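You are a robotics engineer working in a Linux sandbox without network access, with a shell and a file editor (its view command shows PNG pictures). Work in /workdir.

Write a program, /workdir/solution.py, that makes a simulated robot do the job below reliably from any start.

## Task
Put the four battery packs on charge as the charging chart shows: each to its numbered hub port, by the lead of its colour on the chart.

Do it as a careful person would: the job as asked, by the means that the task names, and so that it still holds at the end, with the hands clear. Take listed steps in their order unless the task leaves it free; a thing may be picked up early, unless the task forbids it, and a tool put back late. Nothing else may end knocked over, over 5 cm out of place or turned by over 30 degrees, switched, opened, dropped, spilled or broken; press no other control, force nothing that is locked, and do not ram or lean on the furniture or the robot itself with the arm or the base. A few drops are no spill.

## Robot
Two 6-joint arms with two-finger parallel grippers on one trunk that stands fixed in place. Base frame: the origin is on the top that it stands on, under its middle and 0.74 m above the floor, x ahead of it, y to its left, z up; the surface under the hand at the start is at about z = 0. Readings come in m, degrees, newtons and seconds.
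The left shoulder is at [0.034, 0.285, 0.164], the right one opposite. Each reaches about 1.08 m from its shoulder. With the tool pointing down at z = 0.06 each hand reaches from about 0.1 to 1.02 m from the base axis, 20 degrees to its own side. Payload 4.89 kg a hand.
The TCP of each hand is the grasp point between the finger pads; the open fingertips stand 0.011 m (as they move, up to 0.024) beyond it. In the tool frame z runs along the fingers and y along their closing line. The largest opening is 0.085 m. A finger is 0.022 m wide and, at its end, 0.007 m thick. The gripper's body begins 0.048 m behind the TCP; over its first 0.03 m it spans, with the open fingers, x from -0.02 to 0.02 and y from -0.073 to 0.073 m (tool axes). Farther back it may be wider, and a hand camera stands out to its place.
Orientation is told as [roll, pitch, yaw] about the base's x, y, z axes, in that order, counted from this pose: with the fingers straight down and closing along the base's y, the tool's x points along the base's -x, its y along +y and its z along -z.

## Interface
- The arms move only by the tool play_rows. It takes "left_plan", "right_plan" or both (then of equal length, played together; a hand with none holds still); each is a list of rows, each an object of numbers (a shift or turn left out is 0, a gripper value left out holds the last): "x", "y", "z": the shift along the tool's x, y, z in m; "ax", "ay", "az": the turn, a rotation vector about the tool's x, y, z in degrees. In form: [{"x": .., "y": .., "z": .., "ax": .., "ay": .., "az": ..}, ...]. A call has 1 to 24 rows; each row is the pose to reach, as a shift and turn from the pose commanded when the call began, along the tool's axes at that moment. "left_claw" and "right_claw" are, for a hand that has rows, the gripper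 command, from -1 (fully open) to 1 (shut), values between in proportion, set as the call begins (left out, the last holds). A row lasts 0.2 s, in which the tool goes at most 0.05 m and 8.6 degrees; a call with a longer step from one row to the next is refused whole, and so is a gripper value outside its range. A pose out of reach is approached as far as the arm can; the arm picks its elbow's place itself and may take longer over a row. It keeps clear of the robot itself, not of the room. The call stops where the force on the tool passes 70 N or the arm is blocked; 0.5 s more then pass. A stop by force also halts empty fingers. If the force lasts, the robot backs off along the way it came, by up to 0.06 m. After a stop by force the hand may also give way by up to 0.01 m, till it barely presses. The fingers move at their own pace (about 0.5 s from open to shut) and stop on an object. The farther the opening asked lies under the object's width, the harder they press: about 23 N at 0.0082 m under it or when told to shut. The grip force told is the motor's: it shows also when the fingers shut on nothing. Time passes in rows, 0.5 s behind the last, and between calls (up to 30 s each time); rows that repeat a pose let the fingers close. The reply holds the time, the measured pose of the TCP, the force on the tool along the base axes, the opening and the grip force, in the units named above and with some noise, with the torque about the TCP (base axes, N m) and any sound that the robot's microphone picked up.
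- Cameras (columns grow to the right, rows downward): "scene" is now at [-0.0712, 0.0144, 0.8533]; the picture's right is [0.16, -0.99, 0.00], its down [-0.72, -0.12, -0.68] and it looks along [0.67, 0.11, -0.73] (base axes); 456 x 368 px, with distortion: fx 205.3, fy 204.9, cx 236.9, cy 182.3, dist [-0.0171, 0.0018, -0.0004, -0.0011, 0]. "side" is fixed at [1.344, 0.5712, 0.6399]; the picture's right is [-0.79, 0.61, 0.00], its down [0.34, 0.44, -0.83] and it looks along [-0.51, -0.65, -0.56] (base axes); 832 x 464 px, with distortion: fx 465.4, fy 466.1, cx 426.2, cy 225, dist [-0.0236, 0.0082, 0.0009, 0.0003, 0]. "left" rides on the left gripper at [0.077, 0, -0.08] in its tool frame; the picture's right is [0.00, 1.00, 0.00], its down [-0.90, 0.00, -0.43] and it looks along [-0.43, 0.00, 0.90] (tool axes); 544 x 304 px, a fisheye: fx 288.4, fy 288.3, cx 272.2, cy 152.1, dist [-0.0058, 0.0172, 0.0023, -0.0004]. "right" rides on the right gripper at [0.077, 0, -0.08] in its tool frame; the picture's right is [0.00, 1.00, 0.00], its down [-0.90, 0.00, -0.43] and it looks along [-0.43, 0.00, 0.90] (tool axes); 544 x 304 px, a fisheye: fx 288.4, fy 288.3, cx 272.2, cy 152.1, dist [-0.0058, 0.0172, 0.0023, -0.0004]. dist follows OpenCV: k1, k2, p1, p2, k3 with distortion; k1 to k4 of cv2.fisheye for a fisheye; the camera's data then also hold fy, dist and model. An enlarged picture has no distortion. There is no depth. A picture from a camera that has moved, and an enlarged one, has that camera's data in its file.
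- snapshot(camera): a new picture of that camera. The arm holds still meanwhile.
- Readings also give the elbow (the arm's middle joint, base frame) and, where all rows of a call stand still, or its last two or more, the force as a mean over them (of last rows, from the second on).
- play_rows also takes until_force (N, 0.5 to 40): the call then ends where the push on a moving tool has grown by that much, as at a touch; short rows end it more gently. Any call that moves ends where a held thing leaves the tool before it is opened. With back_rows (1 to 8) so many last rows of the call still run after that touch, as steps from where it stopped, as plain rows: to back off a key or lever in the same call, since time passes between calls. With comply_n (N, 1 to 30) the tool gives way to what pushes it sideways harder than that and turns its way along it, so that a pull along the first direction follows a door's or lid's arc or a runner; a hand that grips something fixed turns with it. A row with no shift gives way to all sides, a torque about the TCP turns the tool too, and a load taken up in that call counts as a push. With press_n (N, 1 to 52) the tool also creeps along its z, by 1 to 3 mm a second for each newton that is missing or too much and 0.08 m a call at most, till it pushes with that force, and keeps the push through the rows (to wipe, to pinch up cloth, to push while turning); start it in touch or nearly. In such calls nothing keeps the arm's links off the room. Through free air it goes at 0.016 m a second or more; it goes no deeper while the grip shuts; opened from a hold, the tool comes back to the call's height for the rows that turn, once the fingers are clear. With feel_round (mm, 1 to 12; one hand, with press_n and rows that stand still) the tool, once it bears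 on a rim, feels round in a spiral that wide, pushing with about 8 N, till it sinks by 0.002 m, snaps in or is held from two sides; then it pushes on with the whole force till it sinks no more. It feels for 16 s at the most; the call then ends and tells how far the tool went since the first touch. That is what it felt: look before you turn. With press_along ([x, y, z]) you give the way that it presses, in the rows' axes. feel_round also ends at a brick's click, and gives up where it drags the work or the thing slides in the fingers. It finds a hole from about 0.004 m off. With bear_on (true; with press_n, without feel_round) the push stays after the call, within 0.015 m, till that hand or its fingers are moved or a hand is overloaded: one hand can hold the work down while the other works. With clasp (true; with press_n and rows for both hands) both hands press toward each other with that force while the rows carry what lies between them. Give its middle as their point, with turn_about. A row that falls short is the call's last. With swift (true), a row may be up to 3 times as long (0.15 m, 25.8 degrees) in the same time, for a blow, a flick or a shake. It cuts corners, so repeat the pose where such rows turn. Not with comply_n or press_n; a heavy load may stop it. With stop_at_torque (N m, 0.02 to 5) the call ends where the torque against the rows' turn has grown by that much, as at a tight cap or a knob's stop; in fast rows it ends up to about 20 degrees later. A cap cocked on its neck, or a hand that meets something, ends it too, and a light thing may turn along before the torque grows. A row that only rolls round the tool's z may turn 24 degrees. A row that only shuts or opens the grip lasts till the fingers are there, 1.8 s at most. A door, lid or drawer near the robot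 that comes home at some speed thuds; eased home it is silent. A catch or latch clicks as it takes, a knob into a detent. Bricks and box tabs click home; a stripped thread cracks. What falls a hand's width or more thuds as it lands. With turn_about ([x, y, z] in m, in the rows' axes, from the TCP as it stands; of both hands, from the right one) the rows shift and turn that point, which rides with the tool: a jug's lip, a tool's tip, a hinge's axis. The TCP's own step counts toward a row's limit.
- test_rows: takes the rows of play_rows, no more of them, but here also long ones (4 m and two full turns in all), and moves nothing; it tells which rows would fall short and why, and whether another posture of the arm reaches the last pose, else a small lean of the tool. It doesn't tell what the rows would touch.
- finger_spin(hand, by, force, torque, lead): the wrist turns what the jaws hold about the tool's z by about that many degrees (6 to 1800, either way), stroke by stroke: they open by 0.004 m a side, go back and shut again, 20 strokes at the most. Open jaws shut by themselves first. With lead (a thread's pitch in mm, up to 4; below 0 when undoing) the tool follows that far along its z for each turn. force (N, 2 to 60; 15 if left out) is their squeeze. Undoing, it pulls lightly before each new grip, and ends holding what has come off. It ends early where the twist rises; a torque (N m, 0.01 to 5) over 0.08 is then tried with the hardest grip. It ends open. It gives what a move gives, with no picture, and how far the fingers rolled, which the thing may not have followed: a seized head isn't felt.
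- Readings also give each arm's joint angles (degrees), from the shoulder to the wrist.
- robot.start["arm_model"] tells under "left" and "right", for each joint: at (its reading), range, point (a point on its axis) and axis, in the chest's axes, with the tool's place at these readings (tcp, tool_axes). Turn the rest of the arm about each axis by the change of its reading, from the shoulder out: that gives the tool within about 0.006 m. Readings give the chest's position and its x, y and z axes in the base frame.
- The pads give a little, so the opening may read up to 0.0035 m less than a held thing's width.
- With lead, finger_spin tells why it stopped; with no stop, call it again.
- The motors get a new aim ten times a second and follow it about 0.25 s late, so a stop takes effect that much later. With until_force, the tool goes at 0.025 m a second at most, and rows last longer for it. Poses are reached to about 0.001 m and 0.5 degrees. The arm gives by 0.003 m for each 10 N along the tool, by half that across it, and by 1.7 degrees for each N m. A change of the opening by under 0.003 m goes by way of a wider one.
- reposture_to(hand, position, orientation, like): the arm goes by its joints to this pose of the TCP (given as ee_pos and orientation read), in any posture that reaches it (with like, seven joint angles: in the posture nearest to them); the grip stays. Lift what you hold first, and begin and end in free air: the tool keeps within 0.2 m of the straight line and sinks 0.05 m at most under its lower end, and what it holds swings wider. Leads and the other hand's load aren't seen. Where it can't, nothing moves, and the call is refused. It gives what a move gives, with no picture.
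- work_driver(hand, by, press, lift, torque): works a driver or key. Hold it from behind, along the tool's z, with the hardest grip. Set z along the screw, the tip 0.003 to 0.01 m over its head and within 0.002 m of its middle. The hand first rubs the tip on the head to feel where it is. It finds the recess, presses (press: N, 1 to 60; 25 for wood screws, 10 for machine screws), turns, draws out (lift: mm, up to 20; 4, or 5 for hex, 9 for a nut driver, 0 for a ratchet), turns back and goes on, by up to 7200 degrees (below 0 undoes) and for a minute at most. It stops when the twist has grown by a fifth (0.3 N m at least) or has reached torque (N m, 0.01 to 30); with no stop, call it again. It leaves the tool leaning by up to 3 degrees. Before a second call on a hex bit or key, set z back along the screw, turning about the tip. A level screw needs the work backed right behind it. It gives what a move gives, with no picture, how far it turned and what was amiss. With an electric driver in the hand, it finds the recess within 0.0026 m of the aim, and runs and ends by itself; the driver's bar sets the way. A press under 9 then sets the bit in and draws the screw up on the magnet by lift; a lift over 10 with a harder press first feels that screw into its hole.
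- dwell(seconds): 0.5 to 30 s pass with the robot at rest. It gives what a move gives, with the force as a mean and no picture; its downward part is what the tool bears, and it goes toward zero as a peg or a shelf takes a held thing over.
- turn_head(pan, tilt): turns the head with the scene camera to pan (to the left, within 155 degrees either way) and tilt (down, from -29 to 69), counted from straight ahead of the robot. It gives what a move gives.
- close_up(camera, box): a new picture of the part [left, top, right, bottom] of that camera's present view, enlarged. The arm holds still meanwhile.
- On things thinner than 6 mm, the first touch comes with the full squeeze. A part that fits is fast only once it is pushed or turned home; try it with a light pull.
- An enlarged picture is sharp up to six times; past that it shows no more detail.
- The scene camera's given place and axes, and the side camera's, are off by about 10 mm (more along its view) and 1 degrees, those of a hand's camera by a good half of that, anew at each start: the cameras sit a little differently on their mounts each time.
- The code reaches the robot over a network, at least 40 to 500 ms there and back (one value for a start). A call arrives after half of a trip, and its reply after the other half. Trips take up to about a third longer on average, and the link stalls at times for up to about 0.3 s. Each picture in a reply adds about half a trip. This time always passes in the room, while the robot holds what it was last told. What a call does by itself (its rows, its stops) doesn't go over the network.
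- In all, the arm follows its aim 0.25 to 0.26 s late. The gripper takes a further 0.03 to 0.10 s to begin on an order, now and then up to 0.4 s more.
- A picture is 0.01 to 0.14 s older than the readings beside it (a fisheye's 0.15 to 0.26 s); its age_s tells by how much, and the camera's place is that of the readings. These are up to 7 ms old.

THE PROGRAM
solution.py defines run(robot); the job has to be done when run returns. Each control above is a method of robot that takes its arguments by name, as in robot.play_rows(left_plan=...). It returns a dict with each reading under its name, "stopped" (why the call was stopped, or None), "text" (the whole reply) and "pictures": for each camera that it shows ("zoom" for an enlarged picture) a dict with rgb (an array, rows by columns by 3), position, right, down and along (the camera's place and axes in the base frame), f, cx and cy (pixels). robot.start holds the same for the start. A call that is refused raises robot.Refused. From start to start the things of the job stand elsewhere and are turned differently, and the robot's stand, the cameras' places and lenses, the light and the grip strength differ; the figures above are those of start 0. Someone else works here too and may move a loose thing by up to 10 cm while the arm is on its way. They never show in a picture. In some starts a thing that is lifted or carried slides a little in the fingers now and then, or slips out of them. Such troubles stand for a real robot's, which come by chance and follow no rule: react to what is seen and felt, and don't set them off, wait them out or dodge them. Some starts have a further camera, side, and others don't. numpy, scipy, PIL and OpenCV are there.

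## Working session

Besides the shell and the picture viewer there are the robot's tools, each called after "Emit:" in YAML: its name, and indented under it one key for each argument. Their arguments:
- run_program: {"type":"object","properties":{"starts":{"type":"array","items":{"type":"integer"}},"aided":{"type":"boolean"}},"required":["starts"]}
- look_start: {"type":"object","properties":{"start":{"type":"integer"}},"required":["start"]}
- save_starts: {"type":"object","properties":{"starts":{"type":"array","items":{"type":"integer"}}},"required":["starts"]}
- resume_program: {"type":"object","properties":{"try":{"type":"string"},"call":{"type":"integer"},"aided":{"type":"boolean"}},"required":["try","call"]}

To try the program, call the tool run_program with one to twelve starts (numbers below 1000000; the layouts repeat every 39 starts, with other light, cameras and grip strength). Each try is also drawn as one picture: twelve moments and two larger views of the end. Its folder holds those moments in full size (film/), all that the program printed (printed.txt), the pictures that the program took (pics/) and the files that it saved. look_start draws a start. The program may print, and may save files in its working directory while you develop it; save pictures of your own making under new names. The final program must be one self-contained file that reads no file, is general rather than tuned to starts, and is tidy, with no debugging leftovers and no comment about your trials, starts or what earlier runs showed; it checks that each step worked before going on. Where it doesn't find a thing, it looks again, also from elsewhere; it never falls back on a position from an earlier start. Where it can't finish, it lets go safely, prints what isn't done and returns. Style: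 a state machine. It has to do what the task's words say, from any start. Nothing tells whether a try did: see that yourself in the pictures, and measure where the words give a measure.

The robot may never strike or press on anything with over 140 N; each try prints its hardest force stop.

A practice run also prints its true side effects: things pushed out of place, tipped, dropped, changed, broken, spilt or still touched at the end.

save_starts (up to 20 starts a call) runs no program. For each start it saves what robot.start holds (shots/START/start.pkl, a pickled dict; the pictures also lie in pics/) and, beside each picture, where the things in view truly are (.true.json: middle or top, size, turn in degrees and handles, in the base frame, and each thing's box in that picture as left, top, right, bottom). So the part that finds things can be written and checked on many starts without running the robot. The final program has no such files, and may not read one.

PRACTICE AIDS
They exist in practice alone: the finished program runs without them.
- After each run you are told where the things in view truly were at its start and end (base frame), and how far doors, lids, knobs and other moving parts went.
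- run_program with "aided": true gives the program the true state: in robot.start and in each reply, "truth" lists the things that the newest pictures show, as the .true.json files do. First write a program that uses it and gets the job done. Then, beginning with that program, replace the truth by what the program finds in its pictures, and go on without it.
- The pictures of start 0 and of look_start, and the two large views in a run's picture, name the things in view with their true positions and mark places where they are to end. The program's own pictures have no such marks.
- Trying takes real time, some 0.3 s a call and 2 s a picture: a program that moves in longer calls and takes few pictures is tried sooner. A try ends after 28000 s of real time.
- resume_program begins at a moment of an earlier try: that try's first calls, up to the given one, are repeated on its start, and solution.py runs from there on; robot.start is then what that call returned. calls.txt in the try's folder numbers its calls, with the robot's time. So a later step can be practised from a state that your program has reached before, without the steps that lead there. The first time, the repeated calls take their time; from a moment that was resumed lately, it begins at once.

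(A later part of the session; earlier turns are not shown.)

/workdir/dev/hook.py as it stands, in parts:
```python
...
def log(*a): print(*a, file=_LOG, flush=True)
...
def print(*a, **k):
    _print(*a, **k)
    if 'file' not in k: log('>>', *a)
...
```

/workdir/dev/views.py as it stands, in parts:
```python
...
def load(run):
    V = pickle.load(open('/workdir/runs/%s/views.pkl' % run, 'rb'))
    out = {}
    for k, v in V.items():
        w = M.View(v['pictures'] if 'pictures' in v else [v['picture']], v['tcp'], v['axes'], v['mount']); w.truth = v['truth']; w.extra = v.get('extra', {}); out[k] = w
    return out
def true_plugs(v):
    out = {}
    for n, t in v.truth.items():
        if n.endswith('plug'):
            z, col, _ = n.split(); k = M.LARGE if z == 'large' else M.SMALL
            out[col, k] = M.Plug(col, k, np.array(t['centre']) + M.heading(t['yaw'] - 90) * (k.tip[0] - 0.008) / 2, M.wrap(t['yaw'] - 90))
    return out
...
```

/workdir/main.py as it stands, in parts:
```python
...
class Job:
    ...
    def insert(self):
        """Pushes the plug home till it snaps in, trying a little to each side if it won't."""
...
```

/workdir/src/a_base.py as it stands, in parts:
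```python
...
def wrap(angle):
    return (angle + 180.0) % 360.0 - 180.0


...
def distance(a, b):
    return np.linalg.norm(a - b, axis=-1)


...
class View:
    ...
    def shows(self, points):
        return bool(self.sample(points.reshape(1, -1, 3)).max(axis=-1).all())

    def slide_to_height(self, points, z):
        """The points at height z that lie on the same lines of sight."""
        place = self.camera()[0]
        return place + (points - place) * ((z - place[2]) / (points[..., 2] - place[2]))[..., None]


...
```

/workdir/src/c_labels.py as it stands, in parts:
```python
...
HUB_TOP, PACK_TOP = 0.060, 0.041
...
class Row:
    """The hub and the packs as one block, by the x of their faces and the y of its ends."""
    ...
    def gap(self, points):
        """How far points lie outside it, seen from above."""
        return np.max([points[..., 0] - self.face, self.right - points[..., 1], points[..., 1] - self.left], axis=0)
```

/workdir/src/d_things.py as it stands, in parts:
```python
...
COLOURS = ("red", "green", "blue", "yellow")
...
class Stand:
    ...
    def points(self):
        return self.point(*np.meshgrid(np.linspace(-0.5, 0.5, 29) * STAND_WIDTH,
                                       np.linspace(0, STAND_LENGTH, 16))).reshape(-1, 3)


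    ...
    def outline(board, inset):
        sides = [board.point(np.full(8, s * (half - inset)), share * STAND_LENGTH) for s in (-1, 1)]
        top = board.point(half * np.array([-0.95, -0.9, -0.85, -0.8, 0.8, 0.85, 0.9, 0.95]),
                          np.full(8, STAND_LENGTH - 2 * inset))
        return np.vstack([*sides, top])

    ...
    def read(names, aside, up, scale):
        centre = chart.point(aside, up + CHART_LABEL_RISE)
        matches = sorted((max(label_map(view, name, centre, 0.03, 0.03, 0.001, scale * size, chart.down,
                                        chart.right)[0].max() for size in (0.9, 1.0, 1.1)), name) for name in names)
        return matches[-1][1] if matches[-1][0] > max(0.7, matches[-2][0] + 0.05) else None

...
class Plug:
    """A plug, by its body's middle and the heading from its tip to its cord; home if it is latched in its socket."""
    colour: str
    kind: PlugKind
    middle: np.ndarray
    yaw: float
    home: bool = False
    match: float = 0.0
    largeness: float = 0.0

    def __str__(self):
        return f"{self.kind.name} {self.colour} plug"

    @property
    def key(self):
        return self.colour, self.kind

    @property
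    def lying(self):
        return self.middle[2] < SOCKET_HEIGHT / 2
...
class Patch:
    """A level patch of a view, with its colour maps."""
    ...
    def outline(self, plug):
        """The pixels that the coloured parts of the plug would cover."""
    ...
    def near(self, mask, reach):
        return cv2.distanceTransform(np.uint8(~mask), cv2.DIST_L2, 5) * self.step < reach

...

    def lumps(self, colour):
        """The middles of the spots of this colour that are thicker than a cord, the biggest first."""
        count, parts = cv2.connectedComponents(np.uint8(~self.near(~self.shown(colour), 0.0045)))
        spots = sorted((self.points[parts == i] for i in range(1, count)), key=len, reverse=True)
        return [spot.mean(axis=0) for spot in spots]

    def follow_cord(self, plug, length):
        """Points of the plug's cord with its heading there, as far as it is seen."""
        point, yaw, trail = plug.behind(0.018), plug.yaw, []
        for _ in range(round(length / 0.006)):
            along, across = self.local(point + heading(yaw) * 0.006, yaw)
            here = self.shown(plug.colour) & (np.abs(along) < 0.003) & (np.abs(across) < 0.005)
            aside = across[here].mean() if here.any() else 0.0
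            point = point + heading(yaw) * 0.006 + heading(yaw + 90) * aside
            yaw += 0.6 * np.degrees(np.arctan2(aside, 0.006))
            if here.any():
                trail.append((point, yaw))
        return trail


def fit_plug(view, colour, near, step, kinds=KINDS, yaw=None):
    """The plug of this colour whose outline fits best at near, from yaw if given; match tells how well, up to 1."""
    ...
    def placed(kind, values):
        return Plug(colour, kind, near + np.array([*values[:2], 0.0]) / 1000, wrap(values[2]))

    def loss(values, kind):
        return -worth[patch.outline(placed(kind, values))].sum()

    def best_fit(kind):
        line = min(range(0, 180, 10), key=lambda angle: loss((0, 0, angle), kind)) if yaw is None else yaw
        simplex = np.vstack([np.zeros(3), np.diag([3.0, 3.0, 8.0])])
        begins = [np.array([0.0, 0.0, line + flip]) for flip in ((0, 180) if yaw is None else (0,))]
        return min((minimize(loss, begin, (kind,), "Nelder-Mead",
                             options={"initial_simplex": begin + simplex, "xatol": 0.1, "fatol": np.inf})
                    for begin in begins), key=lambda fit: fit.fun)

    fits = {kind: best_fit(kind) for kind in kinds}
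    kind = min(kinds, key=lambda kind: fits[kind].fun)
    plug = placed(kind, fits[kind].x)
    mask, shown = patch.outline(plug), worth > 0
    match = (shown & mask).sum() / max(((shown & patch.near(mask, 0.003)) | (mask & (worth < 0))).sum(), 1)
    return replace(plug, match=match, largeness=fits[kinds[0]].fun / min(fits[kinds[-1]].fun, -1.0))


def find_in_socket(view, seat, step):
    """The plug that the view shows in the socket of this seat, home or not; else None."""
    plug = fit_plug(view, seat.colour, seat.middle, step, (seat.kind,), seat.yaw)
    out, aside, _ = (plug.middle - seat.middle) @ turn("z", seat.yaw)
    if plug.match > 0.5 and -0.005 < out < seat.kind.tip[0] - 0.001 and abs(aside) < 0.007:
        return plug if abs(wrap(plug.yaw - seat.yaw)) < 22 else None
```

View /workdir/tmp/a.png

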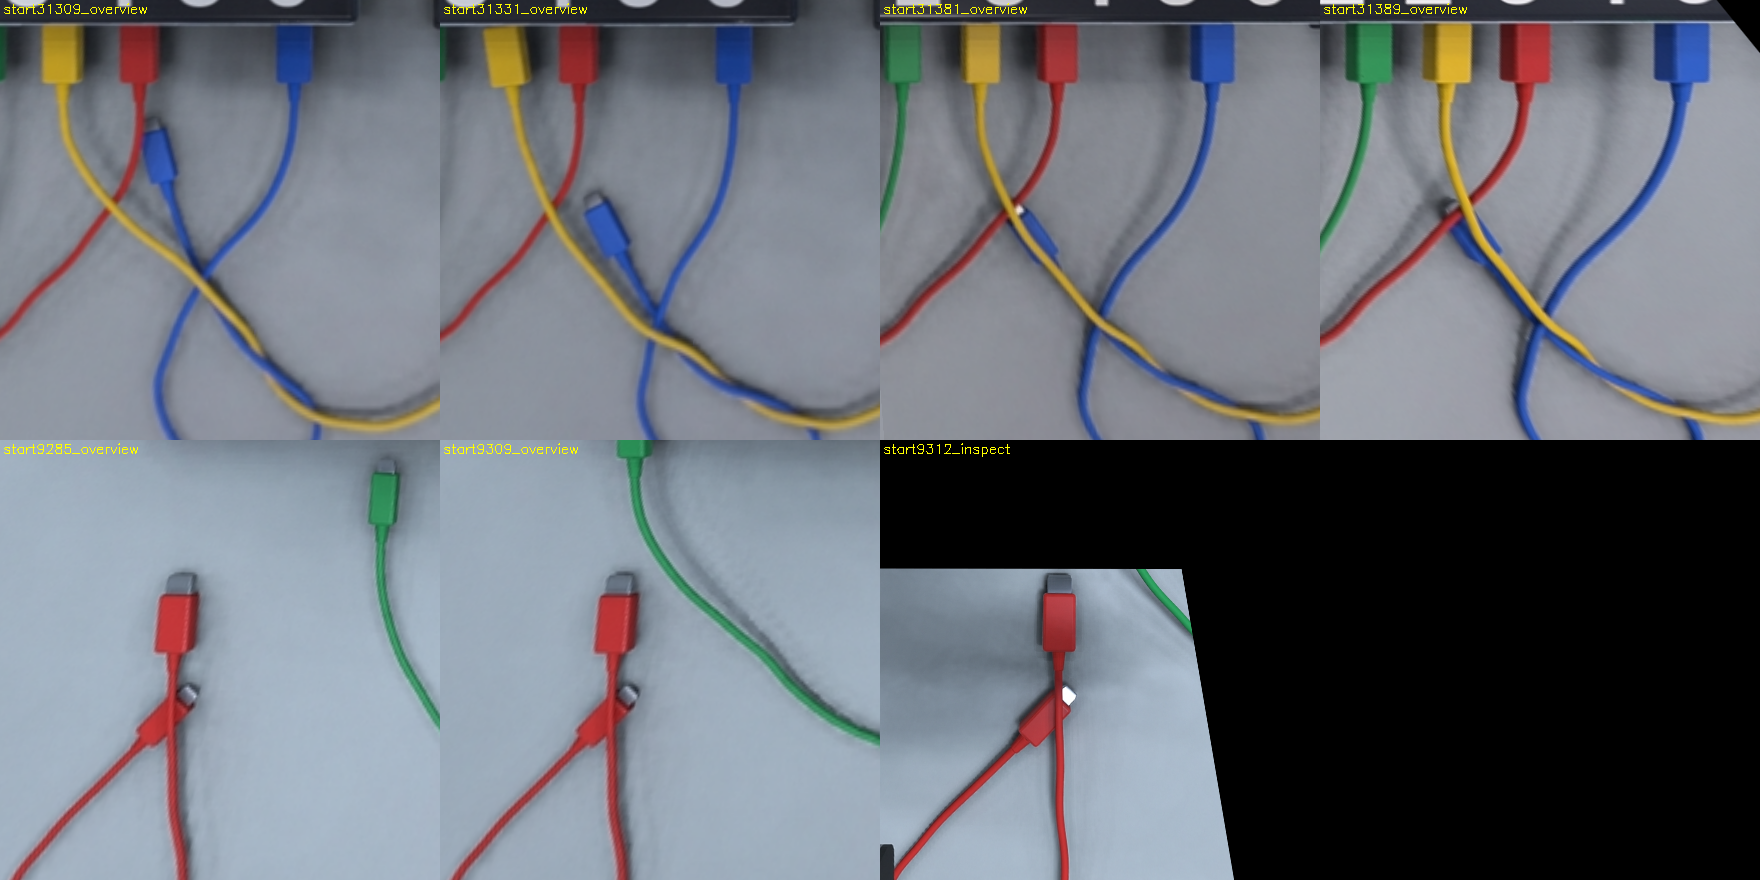

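```bash
cd /workdir && python - <<'E'
s=open('src/d_things.py').read()
a=s.index('    def lumps(self, colour):'); b=s.index('    def follow_cord')
s=s[:a]+'''    def lumps(self, colour):
        """The middles of the spots of this colour that are thicker than a cord, whatever cords lie over them."""
        size = round(0.009 / self.step)
        mostly = cv2.blur(np.float32(self.shown(colour)), (size, size)) > 0.5
        count, parts = cv2.connectedComponents(np.uint8(mostly & ~self.near(~self.shown(*COLOURS), 0.0045)))
        spots = sorted((self.points[parts == i] for i in range(1, count)), key=len, reverse=True)
        return [spot.mean(axis=0) for spot in spots]

'''+s[b:]
a=s.index('    def best_fit(kind):'); b=s.index('def find_in_socket')
s=s[:a]+'''    def best_fit(kind):
        line = min(range(0, 180, 10), key=lambda angle: loss((0, 0, angle), kind)) if yaw is None else yaw
        simplex = np.vstack([np.zeros(3), np.diag([3.0, 3.0, 8.0])])
        begins = [np.array([0.0, 0.0, line + flip]) for flip in ((0, 180) if yaw is None else (0,))]
        fit = min((minimize(loss, begin, (kind,), "Nelder-Mead",
                            options={"initial_simplex": begin + simplex, "xatol": 0.1, "fatol": np.inf})
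                   for begin in begins), key=lambda fit: fit.fun)
        plug = placed(kind, fit.x)
        mask, shown = patch.outline(plug), worth > 0
        either = (shown & patch.near(mask, 0.003)) | (mask & (worth < 0))
        return replace(plug, match=(shown & mask).sum() / max(either.sum(), 1), fun=fit.fun, fill=(shown & mask).sum() / mask.sum())

    fits = [best_fit(kind) for kind in kinds]
    FITS.append(fits)
    return replace(max(fits, key=lambda fit: fit.match), largeness=fits[0].match - fits[-1].match)


FITS = []
'''+s[b:]
s=s.replace("    largeness: float = 0.0\n","    largeness: float = 0.0\n    fun: float = 0.0\n    fill: float = 0.0\n")
open('tmp/d_try.py','w').write(s)
E
cat src/a_base.py src/b_glyphs.py src/c_labels.py tmp/d_try.py src/e_leads.py > tmp/trymain.py
cat > tmp/t_kind.py <<'E'
import sys, time, glob, pickle; sys.path.insert(0,'/workdir/dev'); sys.path.insert(0,'/workdir/tmp')
import trymain; sys.modules['main'] = trymain
from views import *
from trymain import *
out = []
for run in sys.argv[2:]:
    V = load(run); hy = [float(l.split()[2] if l.split()[0] == '[' else l.split()[1]) for l in open('runs/%s/log.txt' % run) if "'A':" in l][0]
    row = Row(.73, hy - .36, hy + .36)
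    for k, v in V.items():
        if 'overview' not in k: continue
        patch = Patch(v, np.array([.885, hy, .0045]), .45, 1.1, .001); T = true_plugs(v)
        for c in COLOURS:
            for spot in patch.lumps(c)[:10]:
                if not (row.gap(v.slide_to_height(spot, PACK_TOP)) > 0 < row.gap(spot) and spot[0] < row.face + 0.29): continue
                if any(p.colour == c and not p.lying and distance(v.slide_to_height(p.middle, .0045), spot) < .016 for p in T.values()): continue
                fit = fit_plug(v, c, spot, .0005); L, S = FITS[-1]
                t = [p for p in T.values() if p.colour == c and p.lying and distance(p.middle, fit.middle) < .008]
                edge = not v.shows(np.array([spot + .025 * a * w for a in (-1, 1) for w in (X, Y)]))
                out.append((run, k, c, t[0].kind.name if t else 'none', L.match, S.match, L.fun / min(S.fun, -1), fit.fill, edge, fit.middle, abs(wrap(fit.yaw - t[0].yaw)) if t else 0))
pickle.dump(out, open(sys.argv[1], 'wb'))
E
(python tmp/t_kind.py tmp/k1.pkl 016_start14 016_start13 016_start31 016_start9 016_start38 &
python tmp/t_kind.py tmp/k2.pkl 016_start12 016_start18 016_start22 016_start24 016_start27 015_start4 015_start8; wait)
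python - <<'E'
import pickle, numpy as np
o = pickle.load(open('tmp/k1.pkl','rb')) + pickle.load(open('tmp/k2.pkl','rb'))
np.set_printoptions(precision=2, suppress=True)
for kind in ('large','small','none'):
    r = np.array([x[4:8] for x in o if x[3]==kind and not x[8]]); q=[0,1,5,50,95,99,100]
    print(kind, len(r), 'match', np.percentile(r[:,:2].max(1), q), 'dm', np.percentile(r[:,0]-r[:,1], q), 'ratio', np.percentile(r[:,2], q), 'fill', np.percentile(r[:,3], q))
for x in o:
    if x[3]=='none' and max(x[4:6])>.62 and not x[8]: print(x[0][4:], x[1][:3], x[2], np.array(x[4:8]), x[9].round(3)[:2])
print('flipped', [(x[0][4:], x[1][:3], x[2], x[3], round(x[10])) for x in o if x[10]>15 and not x[8]])
E
```

```text
large 479 match [0.63 0.71 0.82 0.88 0.92 0.92 0.93] dm [-0.18 -0.07 -0.05  0.03  0.14  0.16  0.16] ratio [0.42 0.9  0.94 1.03 1.17 1.19 1.2 ] fill [0.64 0.67 0.73 0.93 0.98 0.98 0.99]
small 449 match [0.58 0.8  0.82 0.85 0.9  0.91 0.92] dm [-0.18 -0.17 -0.17 -0.14 -0.11 -0.09  0.08] ratio [0.69 0.69 0.71 0.75 0.82 0.87 1.09] fill [0.59 0.82 0.85 0.88 0.95 0.97 0.97]
none 61 match [0.21 0.21 0.38 0.48 0.61 0.65 0.65] dm [-0.16 -0.13 -0.1  -0.07  0.01  0.02  0.04] ratio [-1427.16 -1424.41  -883.39    -3.17     0.89     1.45     2.27] fill [0.23 0.23 0.28 0.46 0.63 0.74 0.74]
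start4 423 yellow [0.6  0.65 0.83 0.74] [0.89 0.1 ]
start4 445 yellow [0.6  0.65 0.84 0.74] [0.89 0.1 ]
flipped [('start4', '095', 'yellow', 'small', 73), ('start4', '136', 'yellow', 'small', 53), ('start8', '136', 'yellow', 'large', 62), ('start8', '184', 'yellow', 'large', 90), ('start8', '311', 'yellow', 'large', 82), ('start8', '353', 'yellow', 'large', 177)]/workdir/tmp/trymain.py:690: RuntimeWarning: invalid value encountered in scalar divide
  return replace(plug, match=(shown & mask).sum() / max(either.sum(), 1), fun=fit.fun, fill=(shown & mask).sum() / mask.sum())
/workdir/tmp/trymain.py:690: RuntimeWarning: invalid value encountered in scalar divide
  return replace(plug, match=(shown & mask).sum() / max(either.sum(), 1), fun=fit.fun, fill=(shown & mask).sum() / mask.sum())
```

```bash
cd /workdir; ls; wc -l src/*.py; cat dev/build.sh; cat src/a_base.py
```

```text
dev
main.py
old
pics
runs
shots
solution.py
src
start0
tmp
  268 src/a_base.py
   49 src/b_glyphs.py
  132 src/c_labels.py
  248 src/d_things.py
  211 src/e_leads.py
  549 src/f_job.py
 1457 total
cat src/*.py > main.py
cat main.py dev/hook.py > solution.py
"""Puts the battery packs on charge as the charging chart shows.

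Lengths are in metres and angles in degrees, in the robot's base frame. The table is z = 0.
"""
from collections import Counter
from dataclasses import dataclass, replace
from functools import cache, cached_property
from itertools import combinations, islice

import cv2
import numpy as np
from scipy.ndimage import map_coordinates
from scipy.optimize import least_squares, minimize
from scipy.spatial.transform import Rotation

X, Y, Z = np.eye(3)
FINGERS_DOWN = np.diag([-1.0, 1.0, -1.0])


class Trouble(Exception):
    """A step did not work out."""


# ---------------------------------------------------------------- geometry

def turn(axes, angles):
    return Rotation.from_euler(axes, angles, degrees=True).as_matrix()


def turn_between(before, after):
    """The rotation vector from one set of axes to another, in the first."""
    return Rotation.from_matrix(before.T @ after).as_rotvec(degrees=True)


def heading(yaw):
    return np.array([np.cos(np.radians(yaw)), np.sin(np.radians(yaw)), 0.0])


def tool_axes(yaw=0.0, tilt=0.0):
    """Fingers down and closing across the heading, their tips leaning along it by tilt."""
    return turn("z", yaw) @ turn("y", -tilt) @ FINGERS_DOWN


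def tool_yaw(axes):
    return np.degrees(np.arctan2(-axes[0, 1], axes[1, 1]))


def wrap(angle):
    return (angle + 180.0) % 360.0 - 180.0


def at_height(point, z):
    return np.array([point[0], point[1], z])


def unit(vector):
    return vector / np.linalg.norm(vector)


def distance(a, b):
    return np.linalg.norm(a - b, axis=-1)


def segment_distance(points, a, b):
    share = np.clip((points - a) @ (b - a) / max((b - a) @ (b - a), 1e-12), 0.0, 1.0)
    return distance(points, a + share[..., None] * (b - a))


def grid(centre, rows, columns, step, down=X, right=Y):
    """The points of a flat patch, rows by columns in size, as the pixels of a picture."""
    a, b = ((np.arange(n) - (n - 1) / 2) * step for n in (round(rows / step), round(columns / step)))
    return centre + a[:, None, None] * down + b[None, :, None] * right


# ---------------------------------------------------------------- cameras

CAMERA_PLACE = np.array([0.077, 0.0, -0.08])
CAMERA_AXES = turn("y", -25.5) @ np.array([Y, -X, Z]).T


@dataclass
class View:
    """The pictures of a hand camera from one pose of the tool, with the correction of the camera's mount."""
    pictures: list
    tcp: np.ndarray
    axes: np.ndarray
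    mount: np.ndarray

    def camera(self):
        axes = self.axes @ CAMERA_AXES
        place = self.tcp + self.axes @ CAMERA_PLACE + axes @ self.mount[:3]
        return place, axes @ Rotation.from_rotvec(self.mount[3:]).as_matrix()

    def project(self, points, lens):
        place, axes = self.camera()
        x, y, z = np.moveaxis((points - place) @ axes, -1, 0)
        if lens.get("model") == "fisheye":
            radius = np.maximum(np.hypot(x, y), 1e-9)
            angle = np.arctan2(radius, z)
            scale = angle * np.polyval([*lens["dist"][::-1], 1.0], angle ** 2) / radius
        else:
            scale = 1.0 / np.maximum(z, 1e-3)
        return np.stack([x * scale * lens["f"] + lens["cx"],
                         y * scale * lens.get("fy", lens["f"]) + lens["cy"]], axis=-1).astype(np.float32)

    def sample(self, points):
        """The colours seen at a grid of points; black outside the pictures."""
        return np.max([cv2.remap(picture["rgb"].astype(np.float32), self.project(points, picture), None,
                                 cv2.INTER_LINEAR) for picture in self.pictures], axis=0)

    def shows(self, points):
        return bool(self.sample(points.reshape(1, -1, 3)).max(axis=-1).all())

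    def slide_to_height(self, points, z):
        """The points at height z that lie on the same lines of sight."""
        place = self.camera()[0]
        return place + (points - place) * ((z - place[2]) / (points[..., 2] - place[2]))[..., None]


# ---------------------------------------------------------------- arms

ROW_SHIFT, ROW_TURN, MOST_ROWS = 0.04, 8.0, 20
WIDE_OPEN = 0.085
JOINTS = [0, 1, 3, 4, 5, 6]
SHOULDER_RADIUS, UPPER_ARM_RADIUS, ELBOW_RADIUS, FOREARM_RADIUS = 0.082, 0.058, 0.087, 0.042
ELBOW_SETBACK, ELBOW_OVERHANG, CAMERA_RADIUS = 0.025, 0.03, 0.016


class Link:
    """The robot, with its newest readings."""

    def __init__(self, robot):
        self.robot = robot
        self.readings = robot.start

    def call(self, control, **arguments):
        try:
            reply = getattr(self.robot, control)(**arguments)
        except self.robot.Refused as refusal:
            raise Trouble(f"{control} was refused: {refusal}") from refusal
        if "left_ee_pos" in reply:
            self.readings = reply
        return reply


class Arm:
    def __init__(self, link, name):
        self.link, self.name = link, name
        self.side = 1 if name == "left" else -1
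        self.mount = np.zeros(6)
        start = link.robot.start
        model, chest = start["arm_model"][name], np.array(start["chest position"])
        self.lens = start["pictures"][name]
        self.rest = np.radians(model["at"])[JOINTS]
        self.limits = np.radians(model["range"])[JOINTS]
        self.pivots = np.array(model["point"])[JOINTS] + chest
        self.hinges = np.array(model["axis"])[JOINTS]
        self.hinges /= np.linalg.norm(self.hinges, axis=1, keepdims=True)
        self.rest_tcp, self.rest_axes = model["tcp"] + chest, np.array(model["tool_axes"]).T

    def reading(self, what):
        return np.array(self.link.readings[f"{self.name}_{what}"])

    @property
    def tcp(self):
        return self.reading("ee_pos")

    @property
    def axes(self):
        return turn("xyz", self.reading("orientation")) @ FINGERS_DOWN

    @property
    def gap(self):
        return float(self.reading("finger_gap"))

    def forward(self, angles):
        """The tool's place and axes, and each joint's pivot and hinge, at these joint angles."""
        rotation, shift, pivots, hinges = np.eye(3), np.zeros(3), [], []
        steps = Rotation.from_rotvec(self.hinges * (angles - self.rest)[:, None]).as_matrix()
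        for pivot, hinge, step in zip(self.pivots, self.hinges, steps):
            pivots.append(rotation @ pivot + shift)
            hinges.append(rotation @ hinge)
            shift = shift + rotation @ (pivot - step @ pivot)
            rotation = rotation @ step
        return rotation @ self.rest_tcp + shift, rotation @ self.rest_axes, np.array(pivots), np.array(hinges)

    def clearance(self, tcp, axes, obstacles):
        """The room between the arm's links and the obstacle points; far below zero if out of reach."""
        angles = self.rest.copy()
        angles[-1] += self.side * np.radians(tool_yaw(axes) - tool_yaw(self.rest_axes))
        for _ in range(25):
            place, rotation, pivots, hinges = self.forward(angles)
            error = np.r_[tcp - place, 0.3 * Rotation.from_matrix(axes @ rotation.T).as_rotvec()]
            if np.linalg.norm(error) < 3e-4:
                break
            jacobian = np.vstack([np.cross(hinges, place - pivots).T, 0.3 * hinges.T])
            step = jacobian.T @ np.linalg.solve(jacobian @ jacobian.T + 1e-4 * np.eye(6), error)
            angles = np.clip(angles + step * min(1.0, 0.3 / np.abs(step).max()), *self.limits.T)
        else:
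            return -1.0
        shoulder, elbow, wrist = pivots[1:4]
        upper_end = elbow + hinges[1] * ((shoulder - elbow) @ hinges[1])
        back, camera = ELBOW_SETBACK * unit(shoulder - upper_end), tcp + axes @ CAMERA_PLACE
        links = [(shoulder, shoulder, SHOULDER_RADIUS), (shoulder, upper_end, UPPER_ARM_RADIUS),
                 (upper_end + back + ELBOW_OVERHANG * unit(upper_end - elbow), elbow + back, ELBOW_RADIUS),
                 (elbow, wrist, FOREARM_RADIUS), (camera, camera, CAMERA_RADIUS)]
        return min(segment_distance(obstacles, a, b).min() - radius for a, b, radius in links)

    def play(self, rows, **options):
        plan = [dict(zip(("x", "y", "z", "ax", "ay", "az"), map(float, row))) for row in rows]
        return self.link.call("play_rows", **{f"{self.name}_plan": plan}, **options)

    def move(self, tcp, axes=None, pace=ROW_SHIFT):
        """Goes straight to a pose, by pace a row. The wrist turns by way of yaw 0, clear of its stops."""
        axes = self.axes if axes is None else axes
        count = MOST_ROWS + 1
        while count > MOST_ROWS:
            begin, shift = self.axes, self.axes.T @ (tcp - self.tcp)
            swing = tool_yaw(axes) - tool_yaw(begin)
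            lean = turn_between(turn("z", swing) @ begin, axes)
            count = int(max(np.linalg.norm(shift) / pace, (abs(swing) + np.linalg.norm(lean)) / ROW_TURN)) + 1
            rows = []
            for share in np.arange(1, min(count, MOST_ROWS) + 1) / count:
                leant = begin @ Rotation.from_rotvec(lean * share, degrees=True).as_matrix()
                rows.append(np.r_[shift * share, turn_between(begin, turn("z", swing * share) @ leant)])
            reply = self.play(rows)
            if reply["stopped"] or "leant" in reply["text"]:
                raise Trouble(reply["stopped"] or f"the {self.name} arm met something")
        if distance(self.tcp, tcp) > 0.008 or np.linalg.norm(turn_between(self.axes, axes)) > 4:
            raise Trouble(f"the {self.name} hand fell short of its aim")

    def settle(self, tcp, axes, within=0.0006):
        """Goes to a pose and corrects it while it is measurably off."""
        for _ in range(4):
            self.move(tcp, axes, pace=0.02)
            if distance(self.tcp, tcp) < within:
                return

    def push(self, shift, force, pace=0.002):
        """Goes by shift till the push has grown by force, and stops pressing there; gives the reply."""
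        goal, count = self.tcp + shift, min(int(np.linalg.norm(shift) / pace) + 1, MOST_ROWS)
        reply = self.play([self.axes.T @ shift * (i + 1) / count for i in range(count)], until_force=force)
        if not reply["stopped"] and distance(self.tcp, goal) > 0.002:
            self.play([self.axes.T @ (self.tcp - goal)])
        return reply

    def grip(self, gap):
        claw = float(np.clip(1.0 - 2.0 * gap / WIDE_OPEN, -1.0, 1.0))
        self.play([np.zeros(3)], **{f"{self.name}_claw": claw})

    def halves(self):
        """The boxes of the left and the right part of the camera's picture."""
        height, width = self.lens["rgb"].shape[:2]
        return [[0, 0, height, height], [width - height, 0, width, height]]

    def box(self, point, span):
        """The box of the camera's picture that shows span around the point."""
        view, size = View([], self.tcp, self.axes, self.mount), np.array(self.lens["rgb"].shape[1::-1])
        side = min(round(span * self.lens["f"] / distance(point, view.camera()[0])), size.min())
        corner = np.clip(np.round(view.project(point, self.lens) - side / 2), 0, size - side)
        return [int(value) for value in (*corner, *(corner + side))]

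    def look(self, *boxes):
        """The view of the hand's camera once it is at rest: whole, or enlarged in these boxes."""
        self.link.call("dwell", seconds=0.5)
        pictures = [self.link.call("close_up", camera=self.name, box=box)["pictures"]["zoom"] for box in boxes]
        pictures = pictures or [self.link.call("snapshot", camera=self.name)["pictures"][self.name]]
        return View(pictures, self.tcp, self.axes, self.mount)
```

```bash
cd /workdir; cat src/d_things.py; echo ------------; cat tmp/d_try.py | diff - src/d_things.py
```

```text
# ---------------------------------------------------------------- colours

COLOURS = ("red", "green", "blue", "yellow")
COLOURED = 0.5


def colour_maps(rgb):
    """For each lead colour, how strongly each pixel shows it against the grey around it; 1 is in full."""
    seen = rgb.max(axis=-1) > 0
    grey = np.median(rgb[seen], axis=0) if seen.any() else 1.0
    red, green, blue = np.moveaxis(rgb / np.maximum(grey, 1.0), -1, 0)
    light = np.maximum(np.maximum(red, green), np.maximum(blue, 0.3))
    return {"red": (red - np.maximum(green, blue) - np.abs(green - blue)) / light / 0.68,
            "green": (green - np.maximum(red, blue)) / light / 0.40,
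            "blue": (blue - np.maximum(red, green)) / light / 0.47,
            "yellow": (np.minimum(red, green) - blue - np.abs(red - green) / 2) / light / 0.45}


# ---------------------------------------------------------------- the chart and the leaflet

STAND_WIDTH, STAND_TOP, STAND_LEAN = 0.42, 0.262, 30.0
STAND_LENGTH = STAND_TOP / np.cos(np.radians(STAND_LEAN))
CHART_ROWS, CHART_LABEL_SIDE, CHART_LABEL_RISE = (0.204, 0.153, 0.102, 0.051), 0.152, 0.006


@dataclass
class Stand:
    """A leaning board, by the middle of its top edge and the way that it faces."""
    top: np.ndarray
    yaw: float

    @property
    def right(self):
        return heading(self.yaw + 90)

    @property
    def down(self):
        return turn("z", self.yaw) @ turn("y", -STAND_LEAN) @ -Z

    def point(self, aside, up):
        """A point of the board, aside from its middle and up from its foot."""
        return self.top + np.multiply.outer(aside, self.right) + np.multiply.outer(STAND_LENGTH - up, self.down)

    @cached_property
    def points(self):
        return self.point(*np.meshgrid(np.linspace(-0.5, 0.5, 29) * STAND_WIDTH,
                                       np.linspace(0, STAND_LENGTH, 16))).reshape(-1, 3)


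def find_leaflet(view):
    """The bright board that faces the robot, by the contrast along its outline, or None."""
    picture = view.pictures[0]
    light = np.log(cv2.GaussianBlur(picture["rgb"].astype(np.float32).mean(axis=-1), (0, 0), 1.0) + 5.0)
    half, share = STAND_WIDTH / 2, np.linspace(0.05, 0.95, 8)

    def outline(board, inset):
        sides = [board.point(np.full(8, s * (half - inset)), share * STAND_LENGTH) for s in (-1, 1)]
        top = board.point(half * np.array([-0.95, -0.9, -0.85, -0.8, 0.8, 0.85, 0.9, 0.95]),
                          np.full(8, STAND_LENGTH - 2 * inset))
        return np.vstack([*sides, top])

    def contrast(tops, yaw):
        inside, outside = (cv2.remap(light, view.project(tops + outline(Stand(STAND_TOP * Z, yaw), inset), picture),
                                     None, cv2.INTER_LINEAR, borderMode=cv2.BORDER_REPLICATE)
                           for inset in (0.006, -0.006))
        return np.minimum(inside - outside, 0.4).mean(axis=-1) + 0.05 * (inside - outside).mean(axis=-1)

    best, middle, yaw = 0.0, at_height(view.camera()[0], 0.0), 180.0
    for rows, columns, step, turns in ((0.24, 0.5, 0.004, np.arange(-12, 13, 3)),
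                                       (0.016, 0.016, 0.001, np.arange(-2, 2.1, 0.5))):
        tops = grid(middle, rows, columns, step).reshape(-1, 1, 3)
        values = np.array([contrast(tops, angle) for angle in yaw + turns])
        which, where = np.unravel_index(np.argmax(values), values.shape)
        best, middle, yaw = values.max(), tops[where, 0], yaw + turns[which]
    return Stand(at_height(middle, STAND_TOP), yaw) if best > 0.2 else None


def read_chart(view, guess):
    """The chart's stand and its rows as {colour: (letter, digit)}, or None."""
    points = grid(guess.point(0.0, 0.14), 0.25, 0.72, 0.001, guess.down, guess.right)
    bars = []
    for colour, strength in colour_maps(view.sample(points)).items():
        _, parts, boxes, _ = cv2.connectedComponentsWithStats(np.uint8(strength > COLOURED))
        if len(boxes) < 2 or boxes[1:, cv2.CC_STAT_WIDTH].max() < 150:
            return None
        rows, columns = np.nonzero(parts == 1 + np.argmax(boxes[1:, cv2.CC_STAT_WIDTH]))
        ends = [points[rows[end], columns[end]].mean(axis=0)
                for end in (columns < columns.min() + 10, columns > columns.max() - 10)]
        bars.append((colour, ends))
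    bars.sort(key=lambda bar: -bar[1][0][2])
    ends = np.array([[view.slide_to_height(end, guess.point(0.0, up)[2]) for end in bar[1]]
                     for bar, up in zip(bars, CHART_ROWS)])
    along = (ends[:, 1] - ends[:, 0]).mean(axis=0)
    chart = Stand(np.zeros(3), np.degrees(np.arctan2(-along[0], along[1])))
    chart = Stand(ends.mean(axis=(0, 1)) - chart.point(0.0, np.mean(CHART_ROWS)), chart.yaw)

    def read(names, aside, up, scale):
        centre = chart.point(aside, up + CHART_LABEL_RISE)
        matches = sorted((max(label_map(view, name, centre, 0.03, 0.03, 0.001, scale * size, chart.down,
                                        chart.right)[0].max() for size in (0.9, 1.0, 1.1)), name) for name in names)
        return matches[-1][1] if matches[-1][0] > max(0.7, matches[-2][0] + 0.05) else None

    plan = {colour: (read(LETTERS, -CHART_LABEL_SIDE, up, 0.77), read(DIGITS, CHART_LABEL_SIDE, up, 1.1))
            for (colour, _), up in zip(bars, CHART_ROWS)}
    labels = {label for row in plan.values() for label in row}
    return (chart, plan) if None not in labels and len(labels) == 2 * len(plan) else None


# ---------------------------------------------------------------- plugs

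@dataclass(frozen=True)
class PlugKind:
    """Sizes as length, width and height; hold is how far behind the body's middle it is held."""
    name: str
    body: tuple
    tip: tuple
    hold: float


LARGE = PlugKind("large", (0.028, 0.016, 0.009), (0.0095, 0.012, 0.0045), 0.006)
SMALL = PlugKind("small", (0.026, 0.0125, 0.0085), (0.007, 0.0083, 0.0026), 0.004)
KINDS = (LARGE, SMALL)
CORD_ROOT, CORD_WIDTH, LYING_HEIGHT = (0.014, 0.0045, 0.0045), 0.004, 0.0045
CUBE = np.array([(x, y, z) for z in (0.5, -0.5) for x in (-0.5, 0.5) for y in (-0.5, 0.5)])


@dataclass(frozen=True, eq=False)
class Plug:
    """A plug, by its body's middle and the heading from its tip to its cord; home if it is latched in its socket."""
    colour: str
    kind: PlugKind
    middle: np.ndarray
    yaw: float
    home: bool = False
    match: float = 0.0
    largeness: float = 0.0

    def __str__(self):
        return f"{self.kind.name} {self.colour} plug"

    @property
    def key(self):
        return self.colour, self.kind

    @property
    def lying(self):
        return self.middle[2] < SOCKET_HEIGHT / 2

    def behind(self, length):
        return self.middle + heading(self.yaw) * length

    def corners(self):
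        """The corners of the cord's root, the body and the tip, the upper four of each first."""
        root, body, tip = CORD_ROOT, self.kind.body, self.kind.tip
        boxes = [CUBE * root + X * (body[0] + root[0]) / 2, CUBE * body, CUBE * tip - X * (body[0] + tip[0]) / 2]
        return np.array(boxes) @ turn("z", self.yaw).T + self.middle


class Patch:
    """A level patch of a view, with its colour maps."""

    def __init__(self, view, centre, rows, columns, step):
        self.view, self.step, self.height = view, step, centre[2]
        self.points = grid(centre, rows, columns, step)
        rgb = view.sample(self.points)
        light = rgb.max(axis=-1)
        self.dark, self.maps = light <= 0.4 * np.percentile(light, 75), colour_maps(rgb)

    def outline(self, plug):
        """The pixels that the coloured parts of the plug would cover."""
        pixels = (self.view.slide_to_height(plug.corners(), self.height) - self.points[0, 0])[..., 1::-1] / self.step
        cord, body, tip = np.int32(np.round(pixels * 16))
        mask = np.zeros(self.points.shape[:2], np.uint8)
        for corners, value in ((cord, 1), (body, 1), (tip, 0), (body[:4], 1)):
            cv2.fillConvexPoly(mask, cv2.convexHull(np.ascontiguousarray(corners)), value, shift=4)
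        return mask > 0

    def shown(self, *colours):
        return np.max([self.maps[colour] for colour in colours], axis=0) > COLOURED

    def near(self, mask, reach):
        return cv2.distanceTransform(np.uint8(~mask), cv2.DIST_L2, 5) * self.step < reach

    def area(self, mask):
        """In square millimetres."""
        return mask.sum() * (1000 * self.step) ** 2

    def local(self, point, yaw):
        """How far each pixel lies from the point along the heading, and to its left."""
        return np.moveaxis(((self.points - point) @ turn("z", yaw))[..., :2], -1, 0)

    def lumps(self, colour):
        """The middles of the spots of this colour that are thicker than a cord, the biggest first."""
        count, parts = cv2.connectedComponents(np.uint8(~self.near(~self.shown(colour), 0.0045)))
        spots = sorted((self.points[parts == i] for i in range(1, count)), key=len, reverse=True)
        return [spot.mean(axis=0) for spot in spots]

    def follow_cord(self, plug, length):
        """Points of the plug's cord with its heading there, as far as it is seen."""
        point, yaw, trail = plug.behind(0.018), plug.yaw, []
        for _ in range(round(length / 0.006)):
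            along, across = self.local(point + heading(yaw) * 0.006, yaw)
            here = self.shown(plug.colour) & (np.abs(along) < 0.003) & (np.abs(across) < 0.005)
            aside = across[here].mean() if here.any() else 0.0
            point = point + heading(yaw) * 0.006 + heading(yaw + 90) * aside
            yaw += 0.6 * np.degrees(np.arctan2(aside, 0.006))
            if here.any():
                trail.append((point, yaw))
        return trail


def fit_plug(view, colour, near, step, kinds=KINDS, yaw=None):
    """The plug of this colour whose outline fits best at near, from yaw if given; match tells how well, up to 1."""
    patch = Patch(view, near, 0.08, 0.08, step)
    strength = patch.maps[colour]
    worth = np.clip(4 * strength / max(np.percentile(strength, 97), 0.7) - 1.8, -1, 1)
    worth[patch.shown(*COLOURS) & ~patch.shown(colour)] = 0

    def placed(kind, values):
        return Plug(colour, kind, near + np.array([*values[:2], 0.0]) / 1000, wrap(values[2]))

    def loss(values, kind):
        return -worth[patch.outline(placed(kind, values))].sum()

    def best_fit(kind):
        line = min(range(0, 180, 10), key=lambda angle: loss((0, 0, angle), kind)) if yaw is None else yaw
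        simplex = np.vstack([np.zeros(3), np.diag([3.0, 3.0, 8.0])])
        begins = [np.array([0.0, 0.0, line + flip]) for flip in ((0, 180) if yaw is None else (0,))]
        return min((minimize(loss, begin, (kind,), "Nelder-Mead",
                             options={"initial_simplex": begin + simplex, "xatol": 0.1, "fatol": np.inf})
                    for begin in begins), key=lambda fit: fit.fun)

    fits = {kind: best_fit(kind) for kind in kinds}
    kind = min(kinds, key=lambda kind: fits[kind].fun)
    plug = placed(kind, fits[kind].x)
    mask, shown = patch.outline(plug), worth > 0
    match = (shown & mask).sum() / max(((shown & patch.near(mask, 0.003)) | (mask & (worth < 0))).sum(), 1)
    return replace(plug, match=match, largeness=fits[kinds[0]].fun / min(fits[kinds[-1]].fun, -1.0))


def find_in_socket(view, seat, step):
    """The plug that the view shows in the socket of this seat, home or not; else None."""
    plug = fit_plug(view, seat.colour, seat.middle, step, (seat.kind,), seat.yaw)
    out, aside, _ = (plug.middle - seat.middle) @ turn("z", seat.yaw)
    if plug.match > 0.5 and -0.005 < out < seat.kind.tip[0] - 0.001 and abs(aside) < 0.007:
        return plug if abs(wrap(plug.yaw - seat.yaw)) < 22 else None
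------------
139,140d138
<     fun: float = 0.0
<     fill: float = 0.0
197,200c195,196
<         """The middles of the spots of this colour that are thicker than a cord, whatever cords lie over them."""
<         size = round(0.009 / self.step)
<         mostly = cv2.blur(np.float32(self.shown(colour)), (size, size)) > 0.5
<         count, parts = cv2.connectedComponents(np.uint8(mostly & ~self.near(~self.shown(*COLOURS), 0.0045)))
---
>         """The middles of the spots of this colour that are thicker than a cord, the biggest first."""
>         count, parts = cv2.connectedComponents(np.uint8(~self.near(~self.shown(colour), 0.0045)))
235,245c231,240
<         fit = min((minimize(loss, begin, (kind,), "Nelder-Mead",
<                             options={"initial_simplex": begin + simplex, "xatol": 0.1, "fatol": np.inf})
<                    for begin in begins), key=lambda fit: fit.fun)
<         plug = placed(kind, fit.x)
<         mask, shown = patch.outline(plug), worth > 0
<         either = (shown & patch.near(mask, 0.003)) | (mask & (worth < 0))
<         return replace(plug, match=(shown & mask).sum() / max(either.sum(), 1), fun=fit.fun, fill=(shown & mask).sum() / mask.sum())
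< 
<     fits = [best_fit(kind) for kind in kinds]
<     FITS.append(fits)
<     return replace(max(fits, key=lambda fit: fit.match), largeness=fits[0].match - fits[-1].match)
---
>         return min((minimize(loss, begin, (kind,), "Nelder-Mead",
>                              options={"initial_simplex": begin + simplex, "xatol": 0.1, "fatol": np.inf})
>                     for begin in begins), key=lambda fit: fit.fun)
> 
>     fits = {kind: best_fit(kind) for kind in kinds}
>     kind = min(kinds, key=lambda kind: fits[kind].fun)
>     plug = placed(kind, fits[kind].x)
>     mask, shown = patch.outline(plug), worth > 0
>     match = (shown & mask).sum() / max(((shown & patch.near(mask, 0.003)) | (mask & (worth < 0))).sum(), 1)
>     return replace(plug, match=match, largeness=fits[kinds[0]].fun / min(fits[kinds[-1]].fun, -1.0))
248d242
< FITS = []
```

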